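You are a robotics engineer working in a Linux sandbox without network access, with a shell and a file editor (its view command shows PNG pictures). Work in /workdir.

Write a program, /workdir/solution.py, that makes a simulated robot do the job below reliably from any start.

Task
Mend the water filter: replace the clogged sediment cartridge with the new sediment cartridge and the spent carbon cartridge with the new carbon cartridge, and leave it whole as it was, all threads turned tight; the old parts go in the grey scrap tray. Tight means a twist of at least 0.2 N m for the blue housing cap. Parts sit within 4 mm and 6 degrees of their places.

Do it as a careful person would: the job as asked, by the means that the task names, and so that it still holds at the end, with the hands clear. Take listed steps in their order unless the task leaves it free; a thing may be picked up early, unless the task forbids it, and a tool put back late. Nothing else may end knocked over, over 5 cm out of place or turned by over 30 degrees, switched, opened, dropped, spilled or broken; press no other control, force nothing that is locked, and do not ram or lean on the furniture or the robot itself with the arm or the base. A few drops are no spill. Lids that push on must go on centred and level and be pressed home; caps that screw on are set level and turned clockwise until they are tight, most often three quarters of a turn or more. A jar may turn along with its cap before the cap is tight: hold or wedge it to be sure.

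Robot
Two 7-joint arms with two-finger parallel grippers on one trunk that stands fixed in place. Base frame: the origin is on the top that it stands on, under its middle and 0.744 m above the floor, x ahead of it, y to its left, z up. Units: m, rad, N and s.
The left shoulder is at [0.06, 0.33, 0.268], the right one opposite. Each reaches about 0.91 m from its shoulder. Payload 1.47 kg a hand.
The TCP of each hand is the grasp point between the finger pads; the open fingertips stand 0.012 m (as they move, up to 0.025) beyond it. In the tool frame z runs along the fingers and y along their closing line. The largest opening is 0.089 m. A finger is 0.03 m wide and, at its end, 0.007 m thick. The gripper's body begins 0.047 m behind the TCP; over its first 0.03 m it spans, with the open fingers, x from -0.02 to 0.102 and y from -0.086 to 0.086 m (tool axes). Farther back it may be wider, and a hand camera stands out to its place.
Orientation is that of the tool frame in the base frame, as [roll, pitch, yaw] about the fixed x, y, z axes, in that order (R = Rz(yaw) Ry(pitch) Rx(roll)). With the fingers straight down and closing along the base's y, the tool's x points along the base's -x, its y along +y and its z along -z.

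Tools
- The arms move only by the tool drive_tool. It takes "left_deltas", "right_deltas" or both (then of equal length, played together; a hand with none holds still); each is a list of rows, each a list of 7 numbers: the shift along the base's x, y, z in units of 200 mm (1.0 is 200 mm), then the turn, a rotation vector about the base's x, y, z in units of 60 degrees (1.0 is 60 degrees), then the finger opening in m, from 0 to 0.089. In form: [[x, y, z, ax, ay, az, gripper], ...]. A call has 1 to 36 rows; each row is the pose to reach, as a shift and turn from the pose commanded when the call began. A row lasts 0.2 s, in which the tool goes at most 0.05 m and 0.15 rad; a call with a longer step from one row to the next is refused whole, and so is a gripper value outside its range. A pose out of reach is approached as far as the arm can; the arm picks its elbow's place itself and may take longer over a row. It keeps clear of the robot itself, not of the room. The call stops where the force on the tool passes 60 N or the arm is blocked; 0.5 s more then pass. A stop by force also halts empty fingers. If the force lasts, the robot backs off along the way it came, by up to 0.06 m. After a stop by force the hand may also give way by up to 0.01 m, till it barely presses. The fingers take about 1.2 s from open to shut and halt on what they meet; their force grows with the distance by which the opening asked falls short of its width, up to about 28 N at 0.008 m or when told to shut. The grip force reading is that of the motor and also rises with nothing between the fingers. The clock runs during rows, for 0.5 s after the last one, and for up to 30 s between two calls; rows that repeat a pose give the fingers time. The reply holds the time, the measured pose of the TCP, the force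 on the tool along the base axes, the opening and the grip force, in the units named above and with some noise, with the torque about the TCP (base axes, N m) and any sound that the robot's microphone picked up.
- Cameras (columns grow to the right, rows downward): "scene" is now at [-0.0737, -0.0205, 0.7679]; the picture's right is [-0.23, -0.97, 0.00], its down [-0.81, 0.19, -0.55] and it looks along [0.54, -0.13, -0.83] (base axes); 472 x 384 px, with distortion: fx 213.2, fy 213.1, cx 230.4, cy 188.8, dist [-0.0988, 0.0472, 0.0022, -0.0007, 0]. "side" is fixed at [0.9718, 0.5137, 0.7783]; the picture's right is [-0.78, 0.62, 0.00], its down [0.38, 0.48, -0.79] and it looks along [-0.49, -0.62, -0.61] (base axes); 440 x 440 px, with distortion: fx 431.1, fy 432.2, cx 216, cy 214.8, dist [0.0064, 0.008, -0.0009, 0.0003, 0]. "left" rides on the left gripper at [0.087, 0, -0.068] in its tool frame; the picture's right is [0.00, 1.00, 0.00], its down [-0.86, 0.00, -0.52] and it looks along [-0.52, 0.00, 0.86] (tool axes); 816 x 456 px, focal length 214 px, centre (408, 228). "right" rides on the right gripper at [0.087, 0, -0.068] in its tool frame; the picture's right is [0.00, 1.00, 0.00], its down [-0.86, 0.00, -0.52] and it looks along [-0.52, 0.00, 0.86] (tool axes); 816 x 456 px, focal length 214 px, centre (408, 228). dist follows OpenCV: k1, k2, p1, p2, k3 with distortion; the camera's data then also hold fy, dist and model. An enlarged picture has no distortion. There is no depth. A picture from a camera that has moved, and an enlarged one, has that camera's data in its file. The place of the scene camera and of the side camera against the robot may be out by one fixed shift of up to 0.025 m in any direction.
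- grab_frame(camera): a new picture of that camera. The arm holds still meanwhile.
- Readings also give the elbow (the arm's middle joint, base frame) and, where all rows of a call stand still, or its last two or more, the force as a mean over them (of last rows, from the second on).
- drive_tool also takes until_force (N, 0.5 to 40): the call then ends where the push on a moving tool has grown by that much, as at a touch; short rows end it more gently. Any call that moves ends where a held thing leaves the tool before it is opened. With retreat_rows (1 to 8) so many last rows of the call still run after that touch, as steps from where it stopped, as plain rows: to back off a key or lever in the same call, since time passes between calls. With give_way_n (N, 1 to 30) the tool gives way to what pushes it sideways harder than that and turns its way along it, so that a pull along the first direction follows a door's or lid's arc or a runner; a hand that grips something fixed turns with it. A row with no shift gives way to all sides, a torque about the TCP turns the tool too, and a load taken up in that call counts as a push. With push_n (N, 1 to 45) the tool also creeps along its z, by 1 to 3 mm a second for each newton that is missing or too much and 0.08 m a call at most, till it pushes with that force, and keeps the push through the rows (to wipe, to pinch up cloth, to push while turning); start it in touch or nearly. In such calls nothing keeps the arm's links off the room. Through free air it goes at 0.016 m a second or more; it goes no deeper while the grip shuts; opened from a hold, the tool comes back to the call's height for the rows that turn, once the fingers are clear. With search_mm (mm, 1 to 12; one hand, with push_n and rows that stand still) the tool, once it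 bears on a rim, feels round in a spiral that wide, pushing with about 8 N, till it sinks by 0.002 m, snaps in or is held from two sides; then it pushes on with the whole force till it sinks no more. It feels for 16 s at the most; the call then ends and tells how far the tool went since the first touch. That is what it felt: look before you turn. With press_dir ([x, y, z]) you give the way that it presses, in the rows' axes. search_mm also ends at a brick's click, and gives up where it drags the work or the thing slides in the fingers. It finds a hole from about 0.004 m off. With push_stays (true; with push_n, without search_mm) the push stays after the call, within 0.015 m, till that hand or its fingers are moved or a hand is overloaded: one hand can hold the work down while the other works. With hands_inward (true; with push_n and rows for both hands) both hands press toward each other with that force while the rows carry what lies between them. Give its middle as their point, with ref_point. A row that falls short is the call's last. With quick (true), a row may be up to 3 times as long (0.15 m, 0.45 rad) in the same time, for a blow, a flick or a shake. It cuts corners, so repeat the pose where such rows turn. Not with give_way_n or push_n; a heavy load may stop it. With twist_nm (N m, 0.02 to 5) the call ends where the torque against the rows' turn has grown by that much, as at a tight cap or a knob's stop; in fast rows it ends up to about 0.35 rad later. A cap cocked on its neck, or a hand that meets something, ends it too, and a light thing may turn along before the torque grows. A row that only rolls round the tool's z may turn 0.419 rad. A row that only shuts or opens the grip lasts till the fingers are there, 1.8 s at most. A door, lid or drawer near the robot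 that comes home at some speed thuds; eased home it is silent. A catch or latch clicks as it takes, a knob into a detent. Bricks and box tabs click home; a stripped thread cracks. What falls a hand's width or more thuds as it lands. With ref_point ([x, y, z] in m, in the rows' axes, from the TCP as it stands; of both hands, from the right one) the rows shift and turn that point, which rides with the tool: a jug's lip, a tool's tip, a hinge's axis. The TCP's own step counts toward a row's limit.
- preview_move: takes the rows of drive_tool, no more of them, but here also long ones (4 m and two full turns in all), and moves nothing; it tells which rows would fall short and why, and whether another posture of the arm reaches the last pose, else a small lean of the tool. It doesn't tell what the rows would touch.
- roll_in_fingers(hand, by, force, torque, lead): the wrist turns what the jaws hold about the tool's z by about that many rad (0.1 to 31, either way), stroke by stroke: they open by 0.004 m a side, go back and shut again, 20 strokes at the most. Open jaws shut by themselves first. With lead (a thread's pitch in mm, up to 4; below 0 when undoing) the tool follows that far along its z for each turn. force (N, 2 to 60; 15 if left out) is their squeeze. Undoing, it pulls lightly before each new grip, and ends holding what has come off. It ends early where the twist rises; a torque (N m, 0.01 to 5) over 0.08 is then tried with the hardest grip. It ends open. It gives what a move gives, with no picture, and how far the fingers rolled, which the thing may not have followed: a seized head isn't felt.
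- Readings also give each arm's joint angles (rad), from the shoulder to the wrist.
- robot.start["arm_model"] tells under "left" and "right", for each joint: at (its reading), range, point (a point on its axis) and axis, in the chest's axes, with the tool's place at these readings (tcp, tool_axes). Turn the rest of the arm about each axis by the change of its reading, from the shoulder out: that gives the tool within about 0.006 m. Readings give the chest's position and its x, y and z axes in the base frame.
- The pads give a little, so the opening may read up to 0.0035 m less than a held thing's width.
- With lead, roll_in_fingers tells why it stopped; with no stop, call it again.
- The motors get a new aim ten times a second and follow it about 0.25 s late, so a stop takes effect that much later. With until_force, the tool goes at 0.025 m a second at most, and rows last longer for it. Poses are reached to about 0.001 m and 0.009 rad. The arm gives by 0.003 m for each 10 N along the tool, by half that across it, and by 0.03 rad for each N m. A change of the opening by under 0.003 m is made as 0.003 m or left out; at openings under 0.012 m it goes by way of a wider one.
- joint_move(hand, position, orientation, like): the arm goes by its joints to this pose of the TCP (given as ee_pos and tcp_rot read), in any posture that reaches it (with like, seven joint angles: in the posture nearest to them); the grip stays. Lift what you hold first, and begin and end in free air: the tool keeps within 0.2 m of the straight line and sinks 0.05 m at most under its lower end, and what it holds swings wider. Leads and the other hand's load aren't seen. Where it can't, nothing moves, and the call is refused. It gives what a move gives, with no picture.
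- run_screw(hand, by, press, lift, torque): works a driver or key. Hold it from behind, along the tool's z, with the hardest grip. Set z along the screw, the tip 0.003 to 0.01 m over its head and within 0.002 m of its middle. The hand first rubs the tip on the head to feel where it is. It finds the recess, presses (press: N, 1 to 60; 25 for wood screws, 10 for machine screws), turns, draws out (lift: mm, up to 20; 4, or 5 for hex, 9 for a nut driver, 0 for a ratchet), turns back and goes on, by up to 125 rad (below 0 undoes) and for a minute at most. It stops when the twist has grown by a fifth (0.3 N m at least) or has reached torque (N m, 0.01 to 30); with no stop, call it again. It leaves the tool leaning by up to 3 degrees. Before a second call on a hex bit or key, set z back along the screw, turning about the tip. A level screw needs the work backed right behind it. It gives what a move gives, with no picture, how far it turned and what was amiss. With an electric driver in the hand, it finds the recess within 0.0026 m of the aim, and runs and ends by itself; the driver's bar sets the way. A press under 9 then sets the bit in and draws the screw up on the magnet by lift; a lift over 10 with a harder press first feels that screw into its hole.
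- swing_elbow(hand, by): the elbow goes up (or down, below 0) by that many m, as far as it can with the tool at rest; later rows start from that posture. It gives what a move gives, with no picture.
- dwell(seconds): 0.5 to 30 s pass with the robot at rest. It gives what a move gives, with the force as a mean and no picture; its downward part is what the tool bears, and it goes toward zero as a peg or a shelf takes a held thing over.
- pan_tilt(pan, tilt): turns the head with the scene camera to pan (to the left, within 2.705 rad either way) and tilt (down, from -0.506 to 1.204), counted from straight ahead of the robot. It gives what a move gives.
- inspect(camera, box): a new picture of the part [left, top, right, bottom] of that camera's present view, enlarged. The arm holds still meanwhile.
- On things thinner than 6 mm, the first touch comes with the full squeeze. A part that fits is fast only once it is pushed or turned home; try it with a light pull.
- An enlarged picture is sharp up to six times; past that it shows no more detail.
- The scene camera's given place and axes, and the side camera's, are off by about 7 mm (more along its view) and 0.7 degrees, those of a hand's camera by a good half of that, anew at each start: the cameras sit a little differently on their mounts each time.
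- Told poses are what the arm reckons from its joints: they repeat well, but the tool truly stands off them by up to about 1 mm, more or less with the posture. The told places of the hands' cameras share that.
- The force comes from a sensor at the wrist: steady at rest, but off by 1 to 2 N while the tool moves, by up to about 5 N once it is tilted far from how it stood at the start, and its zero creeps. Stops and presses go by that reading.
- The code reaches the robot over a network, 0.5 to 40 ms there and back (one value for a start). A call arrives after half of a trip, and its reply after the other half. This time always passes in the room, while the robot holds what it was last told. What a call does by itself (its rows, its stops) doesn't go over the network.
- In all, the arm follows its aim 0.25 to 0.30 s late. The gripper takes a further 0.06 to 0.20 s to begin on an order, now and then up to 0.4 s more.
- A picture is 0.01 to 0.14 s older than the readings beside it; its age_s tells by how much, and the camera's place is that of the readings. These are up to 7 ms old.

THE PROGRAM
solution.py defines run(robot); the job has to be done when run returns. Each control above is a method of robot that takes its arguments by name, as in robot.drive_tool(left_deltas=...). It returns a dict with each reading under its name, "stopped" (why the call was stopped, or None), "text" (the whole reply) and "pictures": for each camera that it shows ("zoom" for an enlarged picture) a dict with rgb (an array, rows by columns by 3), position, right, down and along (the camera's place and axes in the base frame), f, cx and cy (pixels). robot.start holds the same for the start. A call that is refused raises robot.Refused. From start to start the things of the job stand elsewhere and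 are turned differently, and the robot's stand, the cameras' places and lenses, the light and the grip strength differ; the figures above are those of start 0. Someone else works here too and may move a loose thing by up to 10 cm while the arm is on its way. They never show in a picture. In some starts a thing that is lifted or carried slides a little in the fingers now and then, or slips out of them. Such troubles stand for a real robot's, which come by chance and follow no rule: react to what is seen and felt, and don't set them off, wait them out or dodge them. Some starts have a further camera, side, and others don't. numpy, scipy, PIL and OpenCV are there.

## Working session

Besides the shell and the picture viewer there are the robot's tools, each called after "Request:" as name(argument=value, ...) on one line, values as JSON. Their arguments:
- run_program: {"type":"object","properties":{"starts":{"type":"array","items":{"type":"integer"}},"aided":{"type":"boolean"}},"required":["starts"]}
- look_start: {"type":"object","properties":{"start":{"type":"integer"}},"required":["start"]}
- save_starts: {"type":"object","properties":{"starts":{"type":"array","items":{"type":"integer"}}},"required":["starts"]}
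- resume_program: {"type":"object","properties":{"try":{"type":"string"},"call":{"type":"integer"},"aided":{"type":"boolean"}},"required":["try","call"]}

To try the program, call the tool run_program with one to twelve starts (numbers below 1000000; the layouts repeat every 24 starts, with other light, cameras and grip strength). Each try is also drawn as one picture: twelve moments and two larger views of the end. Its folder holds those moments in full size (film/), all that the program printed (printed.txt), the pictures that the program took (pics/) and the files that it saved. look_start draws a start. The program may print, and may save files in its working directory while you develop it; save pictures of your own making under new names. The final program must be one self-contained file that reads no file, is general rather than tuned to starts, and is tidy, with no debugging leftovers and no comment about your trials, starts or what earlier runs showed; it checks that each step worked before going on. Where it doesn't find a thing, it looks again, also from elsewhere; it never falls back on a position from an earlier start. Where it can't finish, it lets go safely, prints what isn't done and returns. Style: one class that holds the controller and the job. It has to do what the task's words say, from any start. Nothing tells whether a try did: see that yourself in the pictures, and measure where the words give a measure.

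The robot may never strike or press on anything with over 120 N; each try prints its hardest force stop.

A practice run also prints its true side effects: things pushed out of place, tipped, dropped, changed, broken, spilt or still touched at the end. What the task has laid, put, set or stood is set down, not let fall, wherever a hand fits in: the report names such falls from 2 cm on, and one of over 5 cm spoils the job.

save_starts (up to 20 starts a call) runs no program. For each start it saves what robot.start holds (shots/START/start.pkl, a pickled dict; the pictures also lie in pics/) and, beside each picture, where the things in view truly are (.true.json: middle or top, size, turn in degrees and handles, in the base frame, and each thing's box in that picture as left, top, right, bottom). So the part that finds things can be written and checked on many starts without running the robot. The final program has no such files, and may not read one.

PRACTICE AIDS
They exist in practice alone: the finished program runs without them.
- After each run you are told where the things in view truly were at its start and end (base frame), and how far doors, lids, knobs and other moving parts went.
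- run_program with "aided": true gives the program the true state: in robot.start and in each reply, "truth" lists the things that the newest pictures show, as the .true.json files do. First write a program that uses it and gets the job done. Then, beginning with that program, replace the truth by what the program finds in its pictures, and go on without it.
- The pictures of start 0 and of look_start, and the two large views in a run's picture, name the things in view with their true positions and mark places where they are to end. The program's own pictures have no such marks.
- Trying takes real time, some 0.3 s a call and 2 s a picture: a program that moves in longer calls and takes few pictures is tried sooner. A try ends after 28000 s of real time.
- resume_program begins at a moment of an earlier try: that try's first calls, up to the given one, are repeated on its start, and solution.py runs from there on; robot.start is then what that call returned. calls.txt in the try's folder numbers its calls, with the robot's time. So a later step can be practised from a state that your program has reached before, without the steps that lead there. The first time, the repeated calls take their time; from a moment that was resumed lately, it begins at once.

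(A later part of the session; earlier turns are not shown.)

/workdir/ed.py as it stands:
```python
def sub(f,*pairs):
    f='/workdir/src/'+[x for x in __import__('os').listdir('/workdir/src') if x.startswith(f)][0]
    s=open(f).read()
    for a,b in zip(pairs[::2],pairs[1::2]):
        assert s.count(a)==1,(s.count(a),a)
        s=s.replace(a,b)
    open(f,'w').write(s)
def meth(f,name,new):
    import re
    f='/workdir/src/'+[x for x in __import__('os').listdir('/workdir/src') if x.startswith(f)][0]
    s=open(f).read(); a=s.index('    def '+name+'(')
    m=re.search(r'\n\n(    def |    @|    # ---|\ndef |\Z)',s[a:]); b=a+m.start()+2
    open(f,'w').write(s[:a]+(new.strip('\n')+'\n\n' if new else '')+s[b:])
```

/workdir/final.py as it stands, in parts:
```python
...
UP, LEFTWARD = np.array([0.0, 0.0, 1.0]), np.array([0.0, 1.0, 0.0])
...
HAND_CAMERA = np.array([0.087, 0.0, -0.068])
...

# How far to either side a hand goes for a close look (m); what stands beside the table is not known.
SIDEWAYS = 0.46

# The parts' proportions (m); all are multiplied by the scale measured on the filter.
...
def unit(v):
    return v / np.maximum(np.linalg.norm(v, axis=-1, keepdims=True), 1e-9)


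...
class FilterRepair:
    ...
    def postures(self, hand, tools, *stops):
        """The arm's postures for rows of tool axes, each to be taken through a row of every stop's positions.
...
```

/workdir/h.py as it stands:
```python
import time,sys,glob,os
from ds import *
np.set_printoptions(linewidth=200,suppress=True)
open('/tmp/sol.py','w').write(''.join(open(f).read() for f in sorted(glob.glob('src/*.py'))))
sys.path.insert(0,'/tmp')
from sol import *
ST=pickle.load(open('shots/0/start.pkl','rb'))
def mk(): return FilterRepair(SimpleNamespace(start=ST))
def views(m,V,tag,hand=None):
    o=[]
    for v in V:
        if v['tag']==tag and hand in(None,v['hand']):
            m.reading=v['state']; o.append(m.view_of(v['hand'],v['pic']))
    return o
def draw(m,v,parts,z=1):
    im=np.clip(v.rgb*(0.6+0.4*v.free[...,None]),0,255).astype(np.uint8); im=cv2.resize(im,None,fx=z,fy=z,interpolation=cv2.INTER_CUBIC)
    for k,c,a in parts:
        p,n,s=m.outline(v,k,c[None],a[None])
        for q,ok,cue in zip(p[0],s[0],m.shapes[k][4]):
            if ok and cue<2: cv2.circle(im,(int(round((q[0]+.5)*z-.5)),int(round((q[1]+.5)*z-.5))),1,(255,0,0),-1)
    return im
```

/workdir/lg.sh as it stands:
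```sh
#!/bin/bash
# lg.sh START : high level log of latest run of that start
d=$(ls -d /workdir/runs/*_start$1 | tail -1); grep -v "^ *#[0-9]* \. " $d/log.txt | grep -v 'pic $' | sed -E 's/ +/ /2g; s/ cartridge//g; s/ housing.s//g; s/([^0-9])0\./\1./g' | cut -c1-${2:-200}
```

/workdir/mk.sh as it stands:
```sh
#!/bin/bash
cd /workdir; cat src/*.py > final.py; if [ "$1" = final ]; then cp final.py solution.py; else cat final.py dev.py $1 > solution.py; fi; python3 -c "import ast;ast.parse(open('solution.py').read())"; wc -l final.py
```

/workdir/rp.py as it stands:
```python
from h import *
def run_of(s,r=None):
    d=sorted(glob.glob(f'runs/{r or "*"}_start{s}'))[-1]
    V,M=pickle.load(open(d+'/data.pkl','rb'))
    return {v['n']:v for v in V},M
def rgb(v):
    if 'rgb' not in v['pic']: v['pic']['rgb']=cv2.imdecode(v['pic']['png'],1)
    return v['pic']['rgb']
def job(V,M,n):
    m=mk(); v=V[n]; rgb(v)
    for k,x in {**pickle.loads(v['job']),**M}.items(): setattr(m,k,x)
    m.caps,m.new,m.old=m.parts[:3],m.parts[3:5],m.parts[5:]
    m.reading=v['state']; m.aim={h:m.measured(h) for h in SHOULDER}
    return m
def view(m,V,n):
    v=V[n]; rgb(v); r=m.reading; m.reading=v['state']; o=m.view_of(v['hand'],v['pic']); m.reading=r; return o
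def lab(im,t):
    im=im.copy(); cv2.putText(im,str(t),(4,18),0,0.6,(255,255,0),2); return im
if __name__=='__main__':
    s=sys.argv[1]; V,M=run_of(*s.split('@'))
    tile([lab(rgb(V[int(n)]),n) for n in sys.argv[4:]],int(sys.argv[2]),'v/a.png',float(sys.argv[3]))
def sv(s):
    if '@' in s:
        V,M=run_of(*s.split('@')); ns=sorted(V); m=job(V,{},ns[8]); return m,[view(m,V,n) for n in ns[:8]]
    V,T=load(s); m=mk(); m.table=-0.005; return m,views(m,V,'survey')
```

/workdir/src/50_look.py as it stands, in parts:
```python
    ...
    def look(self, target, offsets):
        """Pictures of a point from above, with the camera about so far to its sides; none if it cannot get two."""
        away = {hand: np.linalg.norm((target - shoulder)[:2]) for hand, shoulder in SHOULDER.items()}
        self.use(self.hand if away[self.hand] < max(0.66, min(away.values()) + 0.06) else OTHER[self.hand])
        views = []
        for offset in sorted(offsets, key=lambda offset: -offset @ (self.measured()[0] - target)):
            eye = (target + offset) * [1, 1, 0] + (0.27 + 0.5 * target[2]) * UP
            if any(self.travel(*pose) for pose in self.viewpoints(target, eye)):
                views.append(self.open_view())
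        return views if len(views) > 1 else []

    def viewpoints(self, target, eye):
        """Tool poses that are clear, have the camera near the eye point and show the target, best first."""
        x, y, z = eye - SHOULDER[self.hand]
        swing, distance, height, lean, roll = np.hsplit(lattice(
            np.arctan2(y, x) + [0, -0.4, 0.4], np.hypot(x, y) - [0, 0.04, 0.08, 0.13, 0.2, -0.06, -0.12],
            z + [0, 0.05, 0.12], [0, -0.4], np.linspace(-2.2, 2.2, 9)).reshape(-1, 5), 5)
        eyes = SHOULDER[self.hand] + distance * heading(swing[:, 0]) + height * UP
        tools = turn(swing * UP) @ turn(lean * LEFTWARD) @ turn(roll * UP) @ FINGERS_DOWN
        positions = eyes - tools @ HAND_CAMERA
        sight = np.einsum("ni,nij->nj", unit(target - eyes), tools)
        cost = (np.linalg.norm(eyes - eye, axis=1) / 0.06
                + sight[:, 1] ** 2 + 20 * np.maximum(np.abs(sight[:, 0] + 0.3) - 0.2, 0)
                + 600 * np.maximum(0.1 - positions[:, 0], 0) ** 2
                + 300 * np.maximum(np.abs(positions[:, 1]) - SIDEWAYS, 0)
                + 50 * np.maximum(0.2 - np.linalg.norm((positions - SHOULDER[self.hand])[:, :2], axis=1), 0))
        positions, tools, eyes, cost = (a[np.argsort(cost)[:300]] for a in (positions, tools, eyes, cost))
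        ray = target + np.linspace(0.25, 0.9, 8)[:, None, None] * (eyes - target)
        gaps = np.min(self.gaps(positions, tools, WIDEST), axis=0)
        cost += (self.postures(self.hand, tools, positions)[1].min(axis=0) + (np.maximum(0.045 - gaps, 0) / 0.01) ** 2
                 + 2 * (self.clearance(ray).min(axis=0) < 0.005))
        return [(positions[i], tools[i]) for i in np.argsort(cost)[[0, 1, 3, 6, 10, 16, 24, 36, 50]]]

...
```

```bash
cd /workdir && ./lg.sh 63 200 | sed -n 12,70p;  ./lg.sh 5 200 | sed -n 11,40p
```

```text
> stand_up <new sediment [ .0414 -.2232 .0339] [ .97 .01 -.25]>
 > locate <new sediment [ .0414 -.2232 .0339] [ .97 .01 -.25]>
  = search <new sediment [ .0414 -.2232 .0339] [ .97 .01 -.25]> [ .0414 -.2232 .0339] -> [[.5351,[ .0459 -.2306 .0139],[.9999 .012 . ]],[.5341,[ .0455 -.2302 .0139],[1. .0042 . ]],[.5335,[ .0451 -.230
  = polish <new sediment [ .0452 -.2315 .0136] [1. .02 .01]> -> .2972 (.1s)
 > restand <new sediment [ .0452 -.2315 .0136] [1. .02 .01]> [V,V,V] [ .4377 -.277 .0876]
  = plan <new sediment [ .0452 -.2315 .0136] [1. .02 .01]> -> plan(left c4.70 hold([.0508 . .0311],[-.949 -. -.315]) open .070 [[ .1029 -.2266 .0274],z[-.3 -.25 -.92]]) (1.7s)
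  > pick plan(left c4.70 hold([.0508 . .0311],[-.949 -. -.315]) open .070 [[ .1029 -.2266 .0274],z[-.3 -.25 -.92]]) [V,V,V]
   REFUSED joint_move it found no way there; nothing moved {'position': array([-.01, -.24, .44]), 'like': array([ 1.23, -1.54, .03, 2.33, -2.78, -1.33, .46])}
   !! pick: there is no free way for the arm
Trouble: there is no free way for the arm.
> recover
 REFUSED joint_move it found no way there; nothing moved {'position': array([-.01, -.24, .44]), 'like': array([ 1.23, -1.54, .03, 2.33, -2.78, -1.33, .46])}
 REFUSED joint_move it found no way there; nothing moved {'position': array([-.01, -.24, .44]), 'like': array([ 1.23, -1.54, .03, 2.33, -2.78, -1.33, .46])}
 REFUSED joint_move it found no way there; nothing moved {'position': array([-.01, -.24, .44]), 'like': array([ 1.23, -1.54, .03, 2.33, -2.78, -1.33, .46])}
 REFUSED joint_move it found no way there; nothing moved {'position': array([-.01, -.24, .44]), 'like': array([ 1.23, -1.54, .03, 2.33, -2.78, -1.33, .46])}
 REFUSED joint_move it found no way there; nothing moved {'position': array([-.01, -.24, .44]), 'like': array([ 1.23, -1.54, .03, 2.33, -2.78, -1.33, .46])}
 REFUSED joint_move it found no way there; nothing moved {'position': array([-.01, -.24, .44]), 'like': array([ 1.23, -1.54, .03, 2.33, -2.78, -1.33, .46])}
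 REFUSED joint_move it found no way there; nothing moved {'position': array([-.01, -.24, .44]), 'like': array([ 1.23, -1.54, .03, 2.33, -2.78, -1.33, .46])}
 REFUSED joint_move it found no way there; nothing moved {'position': array([-.01, -.24, .44]), 'like': array([ 1.23, -1.54, .03, 2.33, -2.78, -1.33, .46])}
 REFUSED joint_move it found no way there; nothing moved {'position': array([-.01, -.24, .44]), 'like': array([ 1.23, -1.54, .03, 2.33, -2.78, -1.33, .46])}
 REFUSED joint_move it found no way there; nothing moved {'position': array([-.01, -.24, .44]), 'like': array([ 1.23, -1.54, .03, 2.33, -2.78, -1.33, .46])}
 REFUSED joint_move it found no way there; nothing moved {'position': array([-.01, -.24, .44]), 'like': array([ 1.23, -1.54, .03, 2.33, -2.78, -1.33, .46])}
 REFUSED joint_move it found no way there; nothing moved {'position': array([-.01, -.24, .44]), 'like': array([ 1.23, -1.54, .03, 2.33, -2.78, -1.33, .46])}
 REFUSED joint_move it found no way there; nothing moved {'position': array([-.01, -.24, .44]), 'like': array([ 1.23, -1.54, .03, 2.33, -2.78, -1.33, .46])}
 REFUSED joint_move it found no way there; nothing moved {'position': array([-.01, -.24, .44]), 'like': array([ 1.23, -1.54, .03, 2.33, -2.78, -1.33, .46])}
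 REFUSED joint_move it found no way there; nothing moved {'position': array([-.01, -.24, .44]), 'like': array([ 1.23, -1.54, .03, 2.33, -2.78, -1.33, .46])}
 REFUSED joint_move it found no way there; nothing moved {'position': array([-.01, -.24, .44]), 'like': array([ 1.23, -1.54, .03, 2.33, -2.78, -1.33, .46])}
 REFUSED joint_move it found no way there; nothing moved {'position': array([-.01, -.24, .44]), 'like': array([ 1.23, -1.54, .03, 2.33, -2.78, -1.33, .46])}
 REFUSED joint_move it found no way there; nothing moved {'position': array([-.01, -.24, .44]), 'like': array([ 1.23, -1.54, .03, 2.33, -2.78, -1.33, .46])}
 REFUSED joint_move it found no way there; nothing moved {'position': array([-.01, -.24, .44]), 'like': array([ 1.23, -1.54, .03, 2.33, -2.78, -1.33, .46])}
 REFUSED joint_move it found no way there; nothing moved {'position': array([-.01, -.24, .44]), 'like': array([ 1.23, -1.54, .03, 2.33, -2.78, -1.33, .46])}
 REFUSED joint_move it found no way there; nothing moved {'position': array([-.01, -.24, .44]), 'like': array([ 1.23, -1.54, .03, 2.33, -2.78, -1.33, .46])}
 REFUSED joint_move it found no way there; nothing moved {'position': array([-.01, -.24, .44]), 'like': array([ 1.23, -1.54, .03, 2.33, -2.78, -1.33, .46])}
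 REFUSED joint_move it found no way there; nothing moved {'position': array([-.01, -.24, .44]), 'like': array([ 1.23, -1.54, .03, 2.33, -2.78, -1.33, .46])}
 REFUSED joint_move it found no way there; nothing moved {'position': array([-.01, -.24, .44]), 'like': array([ 1.23, -1.54, .03, 2.33, -2.78, -1.33, .46])}
 REFUSED joint_move it found no way there; nothing moved {'position': array([-.01, -.24, .44]), 'like': array([ 1.23, -1.54, .03, 2.33, -2.78, -1.33, .46])}
 REFUSED joint_move it found no way there; nothing moved {'position': array([-.01, -.24, .44]), 'like': array([ 1.23, -1.54, .03, 2.33, -2.78, -1.33, .46])}
 REFUSED joint_move it found no way there; nothing moved {'position': array([-.01, -.24, .44]), 'like': array([ 1.23, -1.54, .03, 2.33, -2.78, -1.33, .46])}
 REFUSED joint_move it found no way there; nothing moved {'position': array([-.01, -.24, .44]), 'like': array([ 1.23, -1.54, .03, 2.33, -2.78, -1.33, .46])}
 REFUSED joint_move it found no way there; nothing moved {'position': array([-.01, -.24, .44]), 'like': array([ 1.23, -1.54, .03, 2.33, -2.78, -1.33, .46])}
 REFUSED joint_move it found no way there; nothing moved {'position': array([-.01, -.24, .44]), 'like': array([ 1.23, -1.54, .03, 2.33, -2.78, -1.33, .46])}
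 REFUSED joint_move it found no way there; nothing moved {'position': array([-.01, -.24, .44]), 'like': array([ 1.23, -1.54, .03, 2.33, -2.78, -1.33, .46])}
 REFUSED joint_move it found no way there; nothing moved {'position': array([-.01, -.24, .44]), 'like': array([ 1.23, -1.54, .03, 2.33, -2.78, -1.33, .46])}
 REFUSED joint_move it found no way there; nothing moved {'position': array([-.01, -.24, .44]), 'like': array([ 1.23, -1.54, .03, 2.33, -2.78, -1.33, .46])}
 REFUSED joint_move it found no way there; nothing moved {'position': array([-.01, -.24, .44]), 'like': array([ 1.23, -1.54, .03, 2.33, -2.78, -1.33, .46])}
 REFUSED joint_move it found no way there; nothing moved {'position': array([-.01, -.24, .44]), 'like': array([ 1.23, -1.54, .03, 2.33, -2.78, -1.33, .46])}
 REFUSED joint_move it found no way there; nothing moved {'position': array([-.01, -.24, .44]), 'like': array([ 1.23, -1.54, .03, 2.33, -2.78, -1.33, .46])}
 REFUSED joint_move it found no way there; nothing moved {'position': array([-.01, -.24, .44]), 'like': array([ 1.23, -1.54, .03, 2.33, -2.78, -1.33, .46])}
 REFUSED joint_move it found no way there; nothing moved {'position': array([-.01, -.24, .44]), 'like': array([ 1.23, -1.54, .03, 2.33, -2.78, -1.33, .46])}
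 REFUSED joint_move it found no way there; nothing moved {'position': array([-.01, -.24, .44]), 'like': array([ 1.23, -1.54, .03, 2.33, -2.78, -1.33, .46])}
 REFUSED joint_move it found no way there; nothing moved {'position': array([-.01, -.24, .44]), 'like': array([ 1.23, -1.54, .03, 2.33, -2.78, -1.33, .46])}
 REFUSED joint_move it found no way there; nothing moved {'position': array([-.01, -.24, .44]), 'like': array([ 1.23, -1.54, .03, 2.33, -2.78, -1.33, .46])}
 REFUSED joint_move it found no way there; nothing moved {'position': array([-.01, -.24, .44]), 'like': array([ 1.23, -1.54, .03, 2.33, -2.78, -1.33, .46])}
 REFUSED joint_move it found no way there; nothing moved {'position': array([-.01, -.24, .44]), 'like': array([ 1.23, -1.54, .03, 2.33, -2.78, -1.33, .46])}
 REFUSED joint_move it found no way there; nothing moved {'position': array([-.01, -.24, .44]), 'like': array([ 1.23, -1.54, .03, 2.33, -2.78, -1.33, .46])}
 REFUSED joint_move it found no way there; nothing moved {'position': array([-.01, -.24, .44]), 'like': array([ 1.23, -1.54, .03, 2.33, -2.78, -1.33, .46])}
 REFUSED joint_move it found no way there; nothing moved {'position': array([-.01, -.24, .44]), 'like': array([ 1.23, -1.54, .03, 2.33, -2.78, -1.33, .46])}
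 REFUSED joint_move it found no way there; nothing moved {'position': array([-.01, -.24, .44]), 'like': array([ 1.23, -1.54, .03, 2.33, -2.78, -1.33, .46])}
 REFUSED joint_move it found no way there; nothing moved {'position': array([-.01, -.24, .44]), 'like': array([ 1.23, -1.54, .03, 2.33, -2.78, -1.33, .46])}
 = search <new sediment None [. . 1.]> -> [[.5447,[ .602 -.5528 .0171],[.0971 .9953 . ]],[.5260,[ .6016 -.5531 .0188],[ .1033 .9935 -.0471]],[.3245,[ .1248 -.199 .0532],[.4786 .4674 .7433]]..32] (11.1
> stand_up <new sediment [ .602 -.5528 .0171] [.1 1. . ]>
 > locate <new sediment [ .602 -.5528 .0171] [.1 1. . ]>
  = search <new sediment [ .602 -.5528 .0171] [.1 1. . ]> [ .602 -.5528 .0171] -> [[.5923,[ .6006 -.5533 .0176],[.0794 .9968 . ]],[.5906,[ .6013 -.5536 .0165],[.0717 .9974 . ]],[.5897,[ .6013 -.5531 .
  = polish <new sediment [ .6008 -.5523 .0184] [-.08 -1. .02]> -> .3295 (.1s)
 > restand <new sediment [ .6008 -.5523 .0184] [-.08 -1. .02]> [V,V,V] [ .5595 -.1655 .0866]
  = plan <new sediment [ .6008 -.5523 .0184] [-.08 -1. .02]> -> plan(right c.87 hold([.0135 . .0275],[-.717 -. -.697]) open .068 [[ .603 -.5234 .0283],z[-.05 -.71 -.71]]) (2.7s)
  > pick plan(right c.87 hold([.0135 . .0275],[-.717 -. -.697]) open .068 [[ .603 -.5234 .0283],z[-.05 -.71 -.71]]) [V,V,V]
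   = polish <new sediment [ .6006 -.5524 .0182] [-.07 -1. .02]> -> .3040 (.2s)
  > set_down [goal[ .56 -.392 .056],goal[ .56 -.392 .018],goal[ .56 -.392 .018]..56]
   = carry_to -> [[[ .5652 -.401 .0846],z[-.36 .62 -.7 ]],.0680] (.1s)
   = lower [[ .5652 -.401 .0846],z[-.36 .62 -.7 ]] .0200 -> .0140 (.0s)
   #44 pic TRUE new sediment[.562, -.395, .07]y-49t180
   = in_sight <new sediment [ .5602 -.3926 .0697] [-. . 1.]> -> True (.0s)
> stand_up <new carbon [ .5738 -.2711 .0563] [. . 1.]>
 > locate <new carbon [ .5738 -.2711 .0563] [. . 1.]>
  = search <new carbon [ .5738 -.2711 .0563] [. . 1.]> [ .5738 -.2711 .0563] -> [[.6941,[ .5742 -.2732 .0556],[. . 1.]],[.6891,[ .5726 -.2741 .057 ],[. . 1.]],[.6737,[ .5742 -.2732 .0564],[-.0207 .004
  = polish <new carbon [ .5729 -.2716 .0564] [ . -. 1.]> -> .5924 (.2s)
```

```bash
cd /workdir && sed -i 's/| cut -c1-${2:-200}/| uniq | cut -c1-${2:-200}/' lg.sh && grep -v REFUSED runs/021_start63/log.txt | grep -E "\. [lr]J|preview|push" | sed -E 's/ F\[.*//; s/ +/ /g' | sed -n 10,24p | cut -c1-250; grep -v REFUSED runs/021_start63/log.txt | grep -A22 push_clear | sed -E 's/ F\[.*//; s/ +/ /g' | head -30 | cut -c1-250
```

```text
 #15 . rJ t20.8 p[0.6086, -0.4441, 0.3793] q[0.28, 0.05, -0.51, 1.65, 0.03, 1.15, -0.02]
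 #17 . rJ t23.0 p[0.5941, -0.1061, 0.3806] q[0.56, -0.0, -0.16, 1.78, 0.0, 0.92, -0.0]
 #19 . rJ t25.3 p[0.2792, -0.0817, 0.3795] q[0.82, -0.48, 0.02, 2.06, 0.01, 1.56, -0.01]
 #21 . rJ t58.2 p[0.2165, -0.1128, 0.2191] q[0.91, -0.72, 0.03, 2.68, 0.02, 1.19, 1.96]
 #23 . rJ t62.9 p[0.198, -0.1491, 0.2686] q[0.92, -0.91, -0.0, 2.63, -0.0, 1.42, -1.45]
 #25 . rJ t64.4 p[0.1815, -0.1716, 0.3772] q[0.92, -1.42, -0.0, 2.63, -0.0, 1.42, -1.45]
 #26 . rJ t65.9 p[0.2462, -0.1672, 0.6076] q[1.01, -1.44, -0.0, 2.55, -0.69, 0.74, -0.98]
 #27 . rJ t67.5 p[0.079, -0.1524, 0.7413] q[1.09, -1.47, -0.0, 2.48, -1.36, 0.03, -0.5]
 #28 . rJ t69.1 p[-0.0634, -0.1563, 0.627] q[1.18, -1.51, -0.01, 2.41, -2.07, -0.65, -0.01]
 #29 . rJ t70.6 p[-0.0033, -0.248, 0.4452] q[1.26, -1.53, -0.03, 2.33, -2.79, -1.33, 0.47]
 #30 . rJ t72.3 p[0.0255, -0.1435, 0.3461] q[1.23, -0.74, 0.03, 2.33, -2.78, -1.33, 0.46]
 #32 . rJ t140.0 p[0.1023, -0.0742, 0.2775] q[0.56, -0.61, 0.34, 2.43, -2.58, -1.09, 0.65]
 #33 . rJ t141.5 p[0.2227, -0.073, 0.199] q[-0.05, -0.48, 0.61, 2.53, -2.4, -0.84, 0.87]
 #35 . rJ t143.9 p[0.0866, -0.0832, 0.3085] q[0.6, -0.81, 0.32, 2.44, -2.58, -1.12, 0.39]
 #36 . rJ t145.4 p[0.0082, -0.2006, 0.3931] q[1.25, -1.12, 0.0, 2.35, -2.79, -1.4, -0.09]
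 > push_clear <new sediment cartridge [ 0.0448 -0.2315 0.0152] [1. 0.02 0.01]>
 #50 . l t173.5 p[0.3833, 0.5282, 0.423] q[0.27, -0.38, -0.62, 1.77, -0.22, 1.67, 0.21]
 #51 . l t175.1 p[0.3832, 0.5282, 0.423] q[0.27, -0.38, -0.62, 1.77, -0.22, 1.67, 0.21]
 #52 . lJ t176.6 p[0.3834, 0.528, 0.4231] q[0.24, -0.37, -0.6, 1.77, -0.2, 1.67, 0.2]
 #53 . r t179.0 p[0.3838, -0.5284, 0.4233] q[0.21, -0.36, -0.58, 1.77, -0.19, 1.67, 0.2]
 #54 . rJ t181.3 p[0.2932, -0.2013, 0.246] q[0.75, -0.35, -0.26, 2.3, -0.01, 1.6, 0.14]
 #55 . rJ t183.8 p[0.1557, -0.1729, 0.1737] q[1.37, -0.37, -0.45, 2.56, -0.0, 1.56, 0.22]
 !! restand: no hand can grip the new sediment cartridge where it is
Trouble: no hand can grip the new sediment cartridge where it is.
> recover
 #56 . rJ t185.9 p[0.3366, -0.1572, 0.2154] q[0.76, -0.21, -0.22, 2.27, -0.0, 1.4, -0.81]
 #57 . rJ t188.6 p[0.5113, -0.2491, 0.2739] q[0.26, -0.06, -0.08, 1.98, -0.01, 1.23, -1.83]
 #58 . r t191.1 p[0.5113, -0.2489, 0.2738] q[0.26, -0.06, -0.08, 1.98, -0.01, 1.23, -1.83]
 #59 pic 
 #60 . rJ t195.4 p[0.5034, -0.2156, 0.2737] q[0.19, -0.07, 0.06, 1.98, 0.01, 1.22, 1.26]
 #61 pic 
 = refit_filter -> True [ 0.5116 -0.231 6.8459] (1.0s)
> stand_up <new sediment cartridge [ 0.0448 -0.2315 0.0152] [1. 0.02 0.01]>
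 > locate <new sediment cartridge [ 0.0448 -0.2315 0.0152] [1. 0.02 0.01]>
 #62 . rJ t198.8 p[0.2231, -0.1185, 0.2101] q[0.87, -0.72, 0.04, 2.7, 0.03, 1.16, 1.95]
 #63 pic 
 #64 . rJ t202.6 p[0.1729, -0.1244, 0.26] q[1.05, -0.88, 0.01, 2.64, 0.01, 1.38, -0.76]
 #65 pic 
--
 > push_clear <new sediment cartridge [ 0.0451 -0.2313 0.0144] [1. 0.02 0.01]>
 #75 . l t227.9 p[0.384, 0.5279, 0.4226] q[0.24, -0.37, -0.6, 1.77, -0.2, 1.67, 0.2]
 #76 . l t229.5 p[0.384, 0.5279, 0.4226] q[0.24, -0.37, -0.6, 1.77, -0.2, 1.67, 0.2]
 #77 . lJ t230.9 p[0.384, 0.5279, 0.4226] q[0.24, -0.37, -0.6, 1.77, -0.2, 1.67, 0.2]
 #78 . r t233.4 p[0.3834, -0.5286, 0.4227] q[0.22, -0.37, -0.58, 1.78, -0.19, 1.66, 0.19]
 #79 . r t235.1 p[0.3834, -0.5286, 0.4227] q[0.22, -0.37, -0.58, 1.78, -0.19, 1.66, 0.19]
```

```bash
cd /workdir && cat > /tmp/e.py <<'E'
import sys; sys.path.insert(0,'/workdir')
from ed import *
sub('00','''# How far to either side a hand goes for a close look (m); what stands beside the table is not known.
SIDEWAYS = 0.46
''','''# The corners of the space that a hand stays in for a close look (m); what stands beside the table is unknown.
LOOK_SPACE = np.array([[0.12, -0.46, 0.0], [0.9, 0.46, 0.6]])
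''')
sub('50','''            eye = (target + offset) * [1, 1, 0] + (0.27 + 0.5 * target[2]) * UP
''','''            eye = (target + offset) * [1, 1, 0] + (0.27 + 0.5 * target[2]) * UP
            eye = np.clip(eye, LOOK_SPACE[0] - HAND_CAMERA[0], LOOK_SPACE[1] + HAND_CAMERA[0])
''','''                + 600 * np.maximum(0.1 - positions[:, 0], 0) ** 2
                + 300 * np.maximum(np.abs(positions[:, 1]) - SIDEWAYS, 0)
                + 50 * np.maximum(0.2 - np''','''                + 300 * np.linalg.norm(positions - np.clip(positions, *LOOK_SPACE), axis=1)
                + 100 * np.maximum(0.22 - np''')
E
python3 /tmp/e.py; cat > t23.py <<'E'
from rp import *
V,M=run_of('63','021'); ns=sorted(V); m=job(V,M,ns[10]); p=m.parts[3]; p.centre=np.array([0.0457,-0.2316,0.0148]); p.axis=unit(np.array([1,0.02,0.]))
for tg in ([0.0457,-0.2316,0.0148],[0.07,-0.2,0.06],[0.17,-0.36,0.06],[0.2,-0.25,0.03],[0.6,-0.56,0.02]):
  tg=np.array(tg)
  for h in ('right',):
    m.hand=h
    for o in ([.17,0,0],[-.17,0,0],[0,.12,0],[0,-.12,0]):
        eye=(tg+o)*[1,1,0]+(0.27+0.5*tg[2])*UP; eye=np.clip(eye, LOOK_SPACE[0] - HAND_CAMERA[0], LOOK_SPACE[1] + HAND_CAMERA[0])
        t=time.time(); pos,tool=m.viewpoints(tg,eye)[0]; t=time.time()-t
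        q,c=m.postures(h,tool[None],pos[None]); i=c.argmin()
        print(tg,o,(pos+tool@HAND_CAMERA).round(2),q[i,0].round(1),c.min().round(1),round(t,2))
E
python3 t23.py
```

```text
[ 0.0457 -0.2316  0.0148] [0.17, 0, 0] [ 0.27 -0.2   0.28] [ 0.9 -0.7  0.   2.7  0.   1.2  2. ] 0.2 0.03
[ 0.0457 -0.2316  0.0148] [-0.17, 0, 0] [ 0.09 -0.11  0.4 ] [ 1.  -1.   0.   2.5  0.   1.6 -1.5] 0.0 0.03
[ 0.0457 -0.2316  0.0148] [0, 0.12, 0] [ 0.15 -0.07  0.33] [ 0.9 -0.8  0.   2.6  0.   1.3 -1.4] 0.0 0.03
[ 0.0457 -0.2316  0.0148] [0, -0.12, 0] [ 0.16 -0.18  0.33] [ 0.4 -0.7  0.6  2.5  0.3  1.7  2.4] 1.0 0.03
[ 0.07 -0.2   0.06] [0.17, 0, 0] [ 0.24 -0.2   0.3 ] [ 1.  -0.8  0.   2.7  0.   1.3  2. ] 0.2 0.03
[ 0.07 -0.2   0.06] [-0.17, 0, 0] [ 0.11 -0.08  0.35] [ 1.  -0.9  0.   2.6  0.   1.5 -1.4] 0.0 0.03
[ 0.07 -0.2   0.06] [0, 0.12, 0] [ 0.19 -0.05  0.35] [ 0.9 -0.9  0.   2.6  0.   1.4 -0.7] 0.0 0.03
[ 0.07 -0.2   0.06] [0, -0.12, 0] [ 0.18 -0.28  0.35] [ 0.7 -1.   0.   2.6  0.   1.5  2.6] 1.3 0.03
[ 0.17 -0.36  0.06] [0.17, 0, 0] [ 0.34 -0.36  0.3 ] [ 0.2 -0.8  0.   2.7  0.   1.3  1.4] 0.1 0.03
[ 0.17 -0.36  0.06] [-0.17, 0, 0] [ 0.2  -0.26  0.35] [ 0.1 -1.   0.   2.6  0.   1.5 -2.4] 0.7 0.03
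[ 0.17 -0.36  0.06] [0, 0.12, 0] [ 0.22 -0.2   0.35] [ 0.3 -0.9  0.   2.6  0.   1.5 -2. ] 0.1 0.03
[ 0.17 -0.36  0.06] [0, -0.12, 0] [ 0.17 -0.48  0.3 ] [-0.5 -1.   0.   2.8  0.   1.4  2.1] 0.9 0.03
[ 0.2  -0.25  0.03] [0.17, 0, 0] [ 0.33 -0.26  0.34] [ 0.6 -0.8  0.   2.6  0.   1.4  1.4] 0.0 0.03
[ 0.2  -0.25  0.03] [-0.17, 0, 0] [ 0.08 -0.13  0.34] [ 1.1 -0.9  0.   2.6  0.   1.4 -2. ] 0.1 0.03
[ 0.2  -0.25  0.03] [0, 0.12, 0] [ 0.2  -0.13  0.29] [ 0.6 -0.7  0.   2.7  0.   1.2 -2. ] 0.2 0.03
[ 0.2  -0.25  0.03] [0, -0.12, 0] [ 0.26 -0.39  0.34] [ 0.1 -0.9  0.   2.6  0.   1.4  2. ] 0.1 0.03
[ 0.6  -0.56  0.02] [0.17, 0, 0] [ 0.73 -0.54  0.28] [-0.2  0.5  0.   1.5 -0.1  0.7  1.3] 0.1 0.03
[ 0.6  -0.56  0.02] [-0.17, 0, 0] [ 0.4  -0.53  0.28] [-0.3 -0.2  0.   2.3  0.   1.   1.9] 0.1 0.03
[ 0.6  -0.56  0.02] [0, 0.12, 0] [ 0.6  -0.44  0.28] [-0.2 -0.1  0.   2.4 -0.   0.4  0. ] 0.1 0.03
[ 0.6  -0.56  0.02] [0, -0.12, 0] [ 0.56 -0.53  0.28] [-0.2  0.   0.   2.2 -0.1  0.5  1.4] 0.1 0.03
```

```bash
cd /workdir && ./mk.sh
```

```text
1667 final.py
```

Request:
run_program(starts=[96,97,100,101,102,104,105,106,108,111], aided=true)

```text
start 96: the program ran to its end; ended at 779 s after 397 calls; force stops 0; side effects: none; picture: runs/022_start96/film.png
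truly, at the start (base frame, m): three stage water filter middle [0.454, -0.224, 0.057], turned 2.0 degrees; new sediment cartridge middle [0.141, -0.199, 0.066], turned 45.0 degrees; new carbon cartridge middle [0.182, -0.122, 0.066], turned 56.0 degrees; resin cartridge middle [0.533, -0.233, 0.087], turned 2.0 degrees; blue housing cap middle [0.364, -0.238, 0.141], turned 2.0 degrees; blue housing cap middle [0.448, -0.236, 0.141], turned 2.0 degrees; blue housing cap middle [0.533, -0.233, 0.141], turned 2.0 degrees; clogged sediment cartridge middle [0.364, -0.238, 0.087], turned 2.0 degrees; spent carbon cartridge middle [0.448, -0.236, 0.087], turned 2.0 degrees; filter scrap top [0.763, -0.177, 0.0], turned -9.0 degrees; water filter leaflet middle [0.517, 0.122, 0.129], turned 0.0 degrees; cartridge board middle [0.204, -0.217, 0.001], turned 1.0 degrees
truly, at the end (base frame, m): three stage water filter middle [0.454, -0.224, 0.057], turned 2.0 degrees; new sediment cartridge middle [0.364, -0.239, 0.087], turned -152.0 degrees; new carbon cartridge middle [0.448, -0.237, 0.087], turned 116.0 degrees; resin cartridge middle [0.533, -0.234, 0.087], turned 2.0 degrees; blue housing cap middle [0.364, -0.238, 0.141], turned 56.0 degrees; blue housing cap middle [0.448, -0.236, 0.141], turned 121.0 degrees; blue housing cap middle [0.533, -0.234, 0.141], turned 2.0 degrees; clogged sediment cartridge middle [0.752, -0.221, 0.06], turned 76.0 degrees; spent carbon cartridge middle [0.768, -0.131, 0.06], turned 17.0 degrees; filter scrap top [0.763, -0.177, 0.0], turned -9.0 degrees
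Trouble: the new sediment cartridge cannot be taken to its place. | The filter is mended. |  sim 779.0 wall 1168

start 97: the program ran to its end; ended at 668 s after 391 calls; force stops 0; side effects: none; picture: runs/022_start97/film.png
truly, at the start (base frame, m): three stage water filter middle [0.557, 0.001, 0.057], turned 104.0 degrees; new sediment cartridge middle [0.409, -0.431, 0.015], turned -9.0 degrees; new carbon cartridge middle [0.564, -0.341, 0.067], turned 157.0 degrees; resin cartridge middle [0.548, 0.088, 0.09], turned 104.0 degrees; blue housing cap middle [0.593, -0.092, 0.151], turned -123.0 degrees; blue housing cap middle [0.57, -0.002, 0.152], turned -19.0 degrees; blue housing cap middle [0.548, 0.088, 0.149], turned 104.0 degrees; clogged sediment cartridge middle [0.593, -0.092, 0.09], turned 104.0 degrees; spent carbon cartridge middle [0.57, -0.002, 0.09], turned 104.0 degrees; filter scrap top [0.535, 0.349, -0.006], turned 67.0 degrees; water filter leaflet middle [0.182, 0.001, 0.123], turned 90.0 degrees; grey scrap tray middle [0.535, 0.349, 0.008], turned 67.0 degrees; cartridge board middle [0.506, -0.286, -0.004], turned 83.0 degrees
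truly, at the end (base frame, m): three stage water filter middle [0.556, 0.001, 0.057], turned 104.0 degrees; new sediment cartridge middle [0.593, -0.092, 0.09], turned 113.0 degrees; new carbon cartridge middle [0.57, -0.003, 0.09], turned -117.0 degrees; resin cartridge middle [0.548, 0.088, 0.09], turned 104.0 degrees; blue housing cap middle [0.593, -0.092, 0.149], turned 171.0 degrees; blue housing cap middle [0.57, -0.002, 0.149], turned -2.0 degrees; blue housing cap middle [0.548, 0.088, 0.149], turned 104.0 degrees; clogged sediment cartridge middle [0.57, 0.332, 0.06], turned 165.0 degrees; spent carbon cartridge middle [0.485, 0.369, 0.06], turned 167.0 degrees; filter scrap top [0.535, 0.349, -0.006], turned 67.0 degrees
Trouble: the new sediment cartridge slipped out of the fingers. | Trouble: the sediment housing's cap slipped out of the fingers. | The filter is mended. |  sim 668.2 wall 1008

start 100: the program ran to its end; ended at 549 s after 323 calls; force stops 0; side effects: none; picture: runs/022_start100/film.png
truly, at the start (base frame, m): three stage water filter middle [0.612, -0.023, 0.064], turned 86.0 degrees; new sediment cartridge middle [0.599, -0.385, 0.072], turned 118.0 degrees; new carbon cartridge middle [0.683, -0.351, 0.072], turned 171.0 degrees; resin cartridge middle [0.631, 0.062, 0.096], turned 86.0 degrees; blue housing cap middle [0.617, -0.122, 0.157], turned -118.0 degrees; blue housing cap middle [0.624, -0.03, 0.157], turned -113.0 degrees; blue housing cap middle [0.631, 0.062, 0.155], turned 86.0 degrees; clogged sediment cartridge middle [0.617, -0.122, 0.096], turned 86.0 degrees; spent carbon cartridge middle [0.624, -0.03, 0.096], turned 86.0 degrees; filter scrap top [0.527, 0.278, 0.001], turned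 113.0 degrees; water filter leaflet middle [0.196, -0.08, 0.13], turned 95.0 degrees; cartridge board middle [0.584, -0.324, 0.002], turned 88.0 degrees; grey scrap tray middle [0.527, 0.278, 0.016], turned 113.0 degrees
truly, at the end (base frame, m): three stage water filter middle [0.612, -0.023, 0.064], turned 86.0 degrees; new sediment cartridge middle [0.618, -0.122, 0.096], turned 60.0 degrees; new carbon cartridge middle [0.624, -0.029, 0.096], turned -115.0 degrees; resin cartridge middle [0.631, 0.062, 0.096], turned 86.0 degrees; blue housing cap middle [0.617, -0.122, 0.155], turned 13.0 degrees; blue housing cap middle [0.624, -0.03, 0.155], turned 26.0 degrees; blue housing cap middle [0.631, 0.062, 0.155], turned 86.0 degrees; clogged sediment cartridge middle [0.484, 0.258, 0.067], turned 131.0 degrees; spent carbon cartridge middle [0.567, 0.294, 0.067], turned 161.0 degrees; filter scrap top [0.527, 0.278, 0.001], turned 113.0 degrees
The filter is mended. |  sim 549.0 wall 904

start 101: the program ran to its end; ended at 600 s after 331 calls; force stops 0; side effects: none; picture: runs/022_start101/film.png
truly, at the start (base frame, m): three stage water filter middle [0.578, -0.077, 0.06], turned 70.0 degrees; new sediment cartridge middle [0.628, -0.553, 0.022], turned -4.0 degrees; new carbon cartridge middle [0.573, -0.271, 0.059], turned 108.0 degrees; resin cartridge middle [0.615, -0.007, 0.09], turned 70.0 degrees; blue housing cap middle [0.559, -0.165, 0.145], turned -160.0 degrees; blue housing cap middle [0.587, -0.086, 0.144], turned 167.0 degrees; blue housing cap middle [0.615, -0.007, 0.143], turned 70.0 degrees; clogged sediment cartridge middle [0.559, -0.165, 0.09], turned 70.0 degrees; spent carbon cartridge middle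 [0.587, -0.086, 0.09], turned 70.0 degrees; filter scrap top [0.593, 0.194, 0.004], turned 79.0 degrees; water filter leaflet middle [0.217, -0.052, 0.133], turned 82.0 degrees; cartridge board middle [0.518, -0.401, 0.005], turned 86.0 degrees
truly, at the end (base frame, m): three stage water filter middle [0.577, -0.077, 0.06], turned 70.0 degrees; new sediment cartridge middle [0.558, -0.165, 0.09], turned -161.0 degrees; new carbon cartridge middle [0.586, -0.086, 0.09], turned 122.0 degrees; resin cartridge middle [0.615, -0.008, 0.09], turned 70.0 degrees; blue housing cap middle [0.557, -0.165, 0.143], turned -21.0 degrees; blue housing cap middle [0.586, -0.086, 0.143], turned -53.0 degrees; blue housing cap middle [0.615, -0.008, 0.143], turned 70.0 degrees; clogged sediment cartridge middle [0.547, 0.202, 0.063], turned 115.0 degrees; spent carbon cartridge middle [0.632, 0.191, 0.063], turned 145.0 degrees; filter scrap top [0.593, 0.194, 0.004], turned 79.0 degrees
The filter is mended. |  sim 599.8 wall 866

start 102: the program ran to its end; ended at 634 s after 348 calls; force stops 0; side effects: none; picture: runs/022_start102/film.png
truly, at the start (base frame, m): three stage water filter middle [0.582, -0.011, 0.059], turned 55.0 degrees; new sediment cartridge middle [0.453, -0.467, 0.021], turned 174.0 degrees; new carbon cartridge middle [0.606, -0.253, 0.058], turned 115.0 degrees; resin cartridge middle [0.636, 0.045, 0.088], turned 55.0 degrees; blue housing cap middle [0.541, -0.09, 0.141], turned 161.0 degrees; blue housing cap middle [0.588, -0.022, 0.141], turned 84.0 degrees; blue housing cap middle [0.636, 0.045, 0.14], turned 55.0 degrees; clogged sediment cartridge middle [0.541, -0.09, 0.088], turned 55.0 degrees; spent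 carbon cartridge middle [0.588, -0.022, 0.088], turned 55.0 degrees; filter scrap top [0.522, 0.275, 0.003], turned 91.0 degrees; water filter leaflet middle [0.186, 0.006, 0.132], turned 85.0 degrees; cartridge board middle [0.5, -0.327, 0.004], turned 77.0 degrees; grey scrap tray middle [0.522, 0.275, 0.018], turned 91.0 degrees
truly, at the end (base frame, m): three stage water filter middle [0.582, -0.009, 0.059], turned 50.0 degrees; new sediment cartridge middle [0.536, -0.085, 0.088], turned -84.0 degrees; new carbon cartridge middle [0.587, -0.021, 0.088], turned 158.0 degrees; resin cartridge middle [0.639, 0.043, 0.088], turned 51.0 degrees; blue housing cap middle [0.534, -0.085, 0.14], turned 104.0 degrees; blue housing cap middle [0.587, -0.021, 0.14], turned 6.0 degrees; blue housing cap middle [0.64, 0.043, 0.14], turned 50.0 degrees; clogged sediment cartridge middle [0.561, 0.277, 0.062], turned 160.0 degrees; spent carbon cartridge middle [0.472, 0.275, 0.062], turned 38.0 degrees; filter scrap top [0.522, 0.275, 0.003], turned 91.0 degrees
The filter is mended. |  sim 634.4 wall 988

start 104: the program ran to its end; ended at 536 s after 302 calls; force stops 0; side effects: none; picture: runs/022_start104/film.png
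truly, at the start (base frame, m): three stage water filter middle [0.538, -0.072, 0.058], turned 100.0 degrees; new sediment cartridge middle [0.452, -0.386, 0.067], turned -49.0 degrees; new carbon cartridge middle [0.571, -0.394, 0.067], turned -15.0 degrees; resin cartridge middle [0.536, 0.008, 0.088], turned 100.0 degrees; blue housing cap middle [0.566, -0.159, 0.144], turned -140.0 degrees; blue housing cap middle [0.551, -0.076, 0.144], turned -130.0 degrees; blue housing cap middle [0.536, 0.008, 0.142], turned 100.0 degrees; clogged sediment cartridge middle [0.566, -0.159, 0.088], turned 100.0 degrees; spent carbon cartridge middle [0.551, -0.076, 0.088], turned 100.0 degrees; filter scrap top [0.508, 0.22, 0.001], turned 77.0 degrees; cartridge board middle [0.512, -0.336, 0.002], turned 93.0 degrees; water filter leaflet middle [0.16, 0.009, 0.129], turned 83.0 degrees; grey scrap tray middle [0.508, 0.22, 0.014], turned 77.0 degrees
truly, at the end (base frame, m): three stage water filter middle [0.538, -0.072, 0.058], turned 100.0 degrees; new sediment cartridge middle [0.566, -0.16, 0.088], turned -94.0 degrees; new carbon cartridge middle [0.552, -0.076, 0.088], turned 90.0 degrees; resin cartridge middle [0.536, 0.008, 0.088], turned 100.0 degrees; blue housing cap middle [0.566, -0.159, 0.142], turned -7.0 degrees; blue housing cap middle [0.551, -0.076, 0.142], turned 6.0 degrees; blue housing cap middle [0.536, 0.008, 0.142], turned 100.0 degrees; clogged sediment cartridge middle [0.452, 0.173, 0.061], turned -140.0 degrees; spent carbon cartridge middle [0.553, 0.207, 0.061], turned 160.0 degrees; filter scrap top [0.508, 0.22, 0.001], turned 77.0 degrees
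The filter is mended. |  sim 536.2 wall 841

start 105: the program did not end by itself; ended at 27 s after 21 calls; force stops 0; side effects: none; picture: runs/022_start105/film.png
truly, at the start (base frame, m): three stage water filter middle [0.606, 0.032, 0.052], turned 52.0 degrees; new sediment cartridge middle [0.586, -0.282, 0.06], turned 53.0 degrees; new carbon cartridge middle [0.495, -0.323, 0.051], turned 1.0 degrees; resin cartridge middle [0.663, 0.086, 0.081], turned 52.0 degrees; blue housing cap middle [0.56, -0.046, 0.135], turned 52.0 degrees; blue housing cap middle [0.612, 0.02, 0.135], turned 110.0 degrees; blue housing cap middle [0.663, 0.086, 0.135], turned 52.0 degrees; clogged sediment cartridge middle [0.56, -0.046, 0.081], turned 52.0 degrees; spent carbon cartridge middle [0.612, 0.02, 0.081], turned 52.0 degrees; filter scrap top [0.576, 0.342, -0.005], turned 90.0 degrees; cartridge board middle [0.511, -0.233, -0.004], turned 74.0 degrees; water filter leaflet middle [0.226, 0.092, 0.124], turned 83.0 degrees
truly, at the end (base frame, m): three stage water filter middle [0.606, 0.032, 0.052], turned 52.0 degrees; new sediment cartridge middle [0.586, -0.282, 0.06], turned 53.0 degrees; new carbon cartridge middle [0.495, -0.323, 0.051], turned 1.0 degrees; resin cartridge middle [0.663, 0.086, 0.081], turned 52.0 degrees; blue housing cap middle [0.56, -0.046, 0.135], turned 52.0 degrees; blue housing cap middle [0.612, 0.02, 0.135], turned 110.0 degrees; blue housing cap middle [0.663, 0.086, 0.135], turned 52.0 degrees; clogged sediment cartridge middle [0.56, -0.046, 0.081], turned 52.0 degrees; spent carbon cartridge middle [0.612, 0.02, 0.081], turned 52.0 degrees; filter scrap top [0.576, 0.342, -0.005], turned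 90.0 degrees; water filter leaflet middle [0.226, 0.092, 0.124], turned 83.0 degrees

start 106: the program ran to its end; ended at 775 s after 420 calls; force stops 0; side effects: none; picture: runs/022_start106/film.png
truly, at the start (base frame, m): three stage water filter middle [0.612, -0.057, 0.063], turned 112.0 degrees; new sediment cartridge middle [0.433, -0.393, 0.062], turned -124.0 degrees; new carbon cartridge middle [0.651, -0.232, 0.046], turned -162.0 degrees; resin cartridge middle [0.593, 0.023, 0.093], turned 112.0 degrees; blue housing cap middle [0.659, -0.139, 0.151], turned -130.0 degrees; blue housing cap middle [0.626, -0.058, 0.15], turned 168.0 degrees; blue housing cap middle [0.593, 0.023, 0.149], turned 112.0 degrees; clogged sediment cartridge middle [0.659, -0.139, 0.093], turned 112.0 degrees; spent carbon cartridge middle [0.626, -0.058, 0.093], turned 112.0 degrees; filter scrap top [0.496, 0.223, 0.003], turned 90.0 degrees; water filter leaflet middle [0.21, -0.068, 0.132], turned 92.0 degrees; grey scrap tray middle [0.496, 0.223, 0.017], turned 90.0 degrees
truly, at the end (base frame, m): three stage water filter middle [0.615, -0.055, 0.063], turned 110.0 degrees; new sediment cartridge middle [0.659, -0.14, 0.093], turned -112.0 degrees; new carbon cartridge middle [0.65, -0.233, 0.044], turned -164.0 degrees; resin cartridge middle [0.597, 0.025, 0.093], turned 111.0 degrees; blue housing cap middle [0.658, -0.139, 0.149], turned 110.0 degrees; blue housing cap middle [0.476, -0.116, 0.035], turned 36.0 degrees; blue housing cap middle [0.598, 0.026, 0.149], turned 110.0 degrees; clogged sediment cartridge middle [0.447, 0.223, 0.066], turned 112.0 degrees; spent carbon cartridge middle [0.541, 0.225, 0.066], turned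 154.0 degrees; filter scrap top [0.496, 0.223, 0.003], turned 90.0 degrees
on something outside); the | Trouble: the arm was stopped: stopped (right hand): the arm was blocked (upper arm on something outside); the | Trouble: the arm was stopped: stopped (right hand): the arm was blocked (upper arm on something outside); the | Trouble: the arm was stopped: stopped (right hand): the arm was blocked (upper arm on something outside); the | Trouble: no hand can grip the new carbon cartridge where it is. | Trouble: no hand can grip the new carbon cartridge where it is. | Trouble: no hand can grip the new carbon cartridge where it is. | Trouble: no hand can grip the new carbon cartridge where it is. | Not done: put in the new carbon cartridge, close the carbon housing. |  sim 774.6 wall 1149

start 108: the program ran to its end; ended at 697 s after 395 calls; force stops 0; side effects: none; picture: runs/022_start108/film.png
truly, at the start (base frame, m): three stage water filter middle [0.628, 0.024, 0.058], turned 77.0 degrees; new sediment cartridge middle [0.427, 0.055, 0.057], turned 99.0 degrees; new carbon cartridge middle [0.489, -0.448, 0.019], turned -5.0 degrees; resin cartridge middle [0.656, 0.098, 0.087], turned 77.0 degrees; blue housing cap middle [0.62, -0.066, 0.141], turned 77.0 degrees; blue housing cap middle [0.638, 0.016, 0.141], turned 77.0 degrees; blue housing cap middle [0.656, 0.098, 0.141], turned 77.0 degrees; clogged sediment cartridge middle [0.62, -0.066, 0.087], turned 77.0 degrees; spent carbon cartridge middle [0.638, 0.016, 0.087], turned 77.0 degrees; filter scrap top [0.576, 0.298, 0.001], turned 90.0 degrees; water filter leaflet middle [0.178, 0.049, 0.13], turned 84.0 degrees; grey scrap tray middle [0.576, 0.298, 0.013],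 turned 90.0 degrees
truly, at the end (base frame, m): three stage water filter middle [0.631, 0.025, 0.058], turned 75.0 degrees; new sediment cartridge middle [0.621, -0.065, 0.087], turned -21.0 degrees; new carbon cartridge middle [0.64, 0.018, 0.087], turned 67.0 degrees; resin cartridge middle [0.661, 0.098, 0.087], turned 76.0 degrees; blue housing cap middle [0.619, -0.065, 0.141], turned 72.0 degrees; blue housing cap middle [0.64, 0.017, 0.141], turned 131.0 degrees; blue housing cap middle [0.662, 0.098, 0.141], turned 75.0 degrees; clogged sediment cartridge middle [0.617, 0.289, 0.06], turned 153.0 degrees; spent carbon cartridge middle [0.532, 0.298, 0.06], turned 167.0 degrees; filter scrap top [0.576, 0.298, 0.001], turned 90.0 degrees
Trouble: the sediment housing's cap slipped out of the fingers. | The filter is mended. |  sim 697.5 wall 1052

start 111: the program ran to its end; ended at 694 s after 372 calls; force stops 0; side effects: none; picture: runs/022_start111/film.png
truly, at the start (base frame, m): three stage water filter middle [0.51, -0.217, 0.056], turned 32.0 degrees; new sediment cartridge middle [0.054, -0.23, 0.015], turned 91.0 degrees; new carbon cartridge middle [0.257, -0.269, 0.065], turned -41.0 degrees; resin cartridge middle [0.586, -0.184, 0.087], turned 32.0 degrees; blue housing cap middle [0.437, -0.278, 0.142], turned 32.0 degrees; blue housing cap middle [0.512, -0.231, 0.142], turned 32.0 degrees; blue housing cap middle [0.586, -0.184, 0.142], turned 32.0 degrees; clogged sediment cartridge middle [0.437, -0.278, 0.087], turned 32.0 degrees; spent carbon cartridge middle [0.512, -0.231, 0.087], turned 32.0 degrees; filter scrap top [0.817, -0.143, -0.004], turned 11.0 degrees; water filter leaflet middle [0.498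, 0.206, 0.125], turned 12.0 degrees; cartridge board middle [0.201, -0.215, -0.003], turned 0.0 degrees
truly, at the end (base frame, m): three stage water filter middle [0.51, -0.217, 0.056], turned 32.0 degrees; new sediment cartridge middle [0.054, -0.23, 0.015], turned 91.0 degrees; new carbon cartridge middle [0.257, -0.269, 0.065], turned -41.0 degrees; resin cartridge middle [0.586, -0.184, 0.087], turned 32.0 degrees; blue housing cap middle [0.379, -0.116, 0.028], turned -126.0 degrees; blue housing cap middle [0.512, -0.231, 0.142], turned 32.0 degrees; blue housing cap middle [0.586, -0.184, 0.142], turned 32.0 degrees; clogged sediment cartridge middle [0.819, -0.187, 0.058], turned -22.0 degrees; spent carbon cartridge middle [0.512, -0.231, 0.087], turned 32.0 degrees; filter scrap top [0.817, -0.143, -0.004], turned 11.0 degrees
ouble: no hand can grip the new sediment cartridge where it is. | Trouble: no hand can grip the new sediment cartridge where it is. | Trouble: there is no free way for the arm. | Trouble: no hand can grip the new sediment cartridge where it is. | Trouble: no hand can grip the new sediment cartridge where it is. | Trouble: no hand can grip the new sediment cartridge where it is. | Trouble: no hand can grip the new sediment cartridge where it is. | Trouble: no hand can grip the new sediment cartridge where it is. | Trouble: no hand can grip the new sediment cartridge where it is. | Not done: put in the new sediment cartridge, close the sediment housing, open the carbon housing, scrap the ol |  sim 693.5 wall 1027
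```

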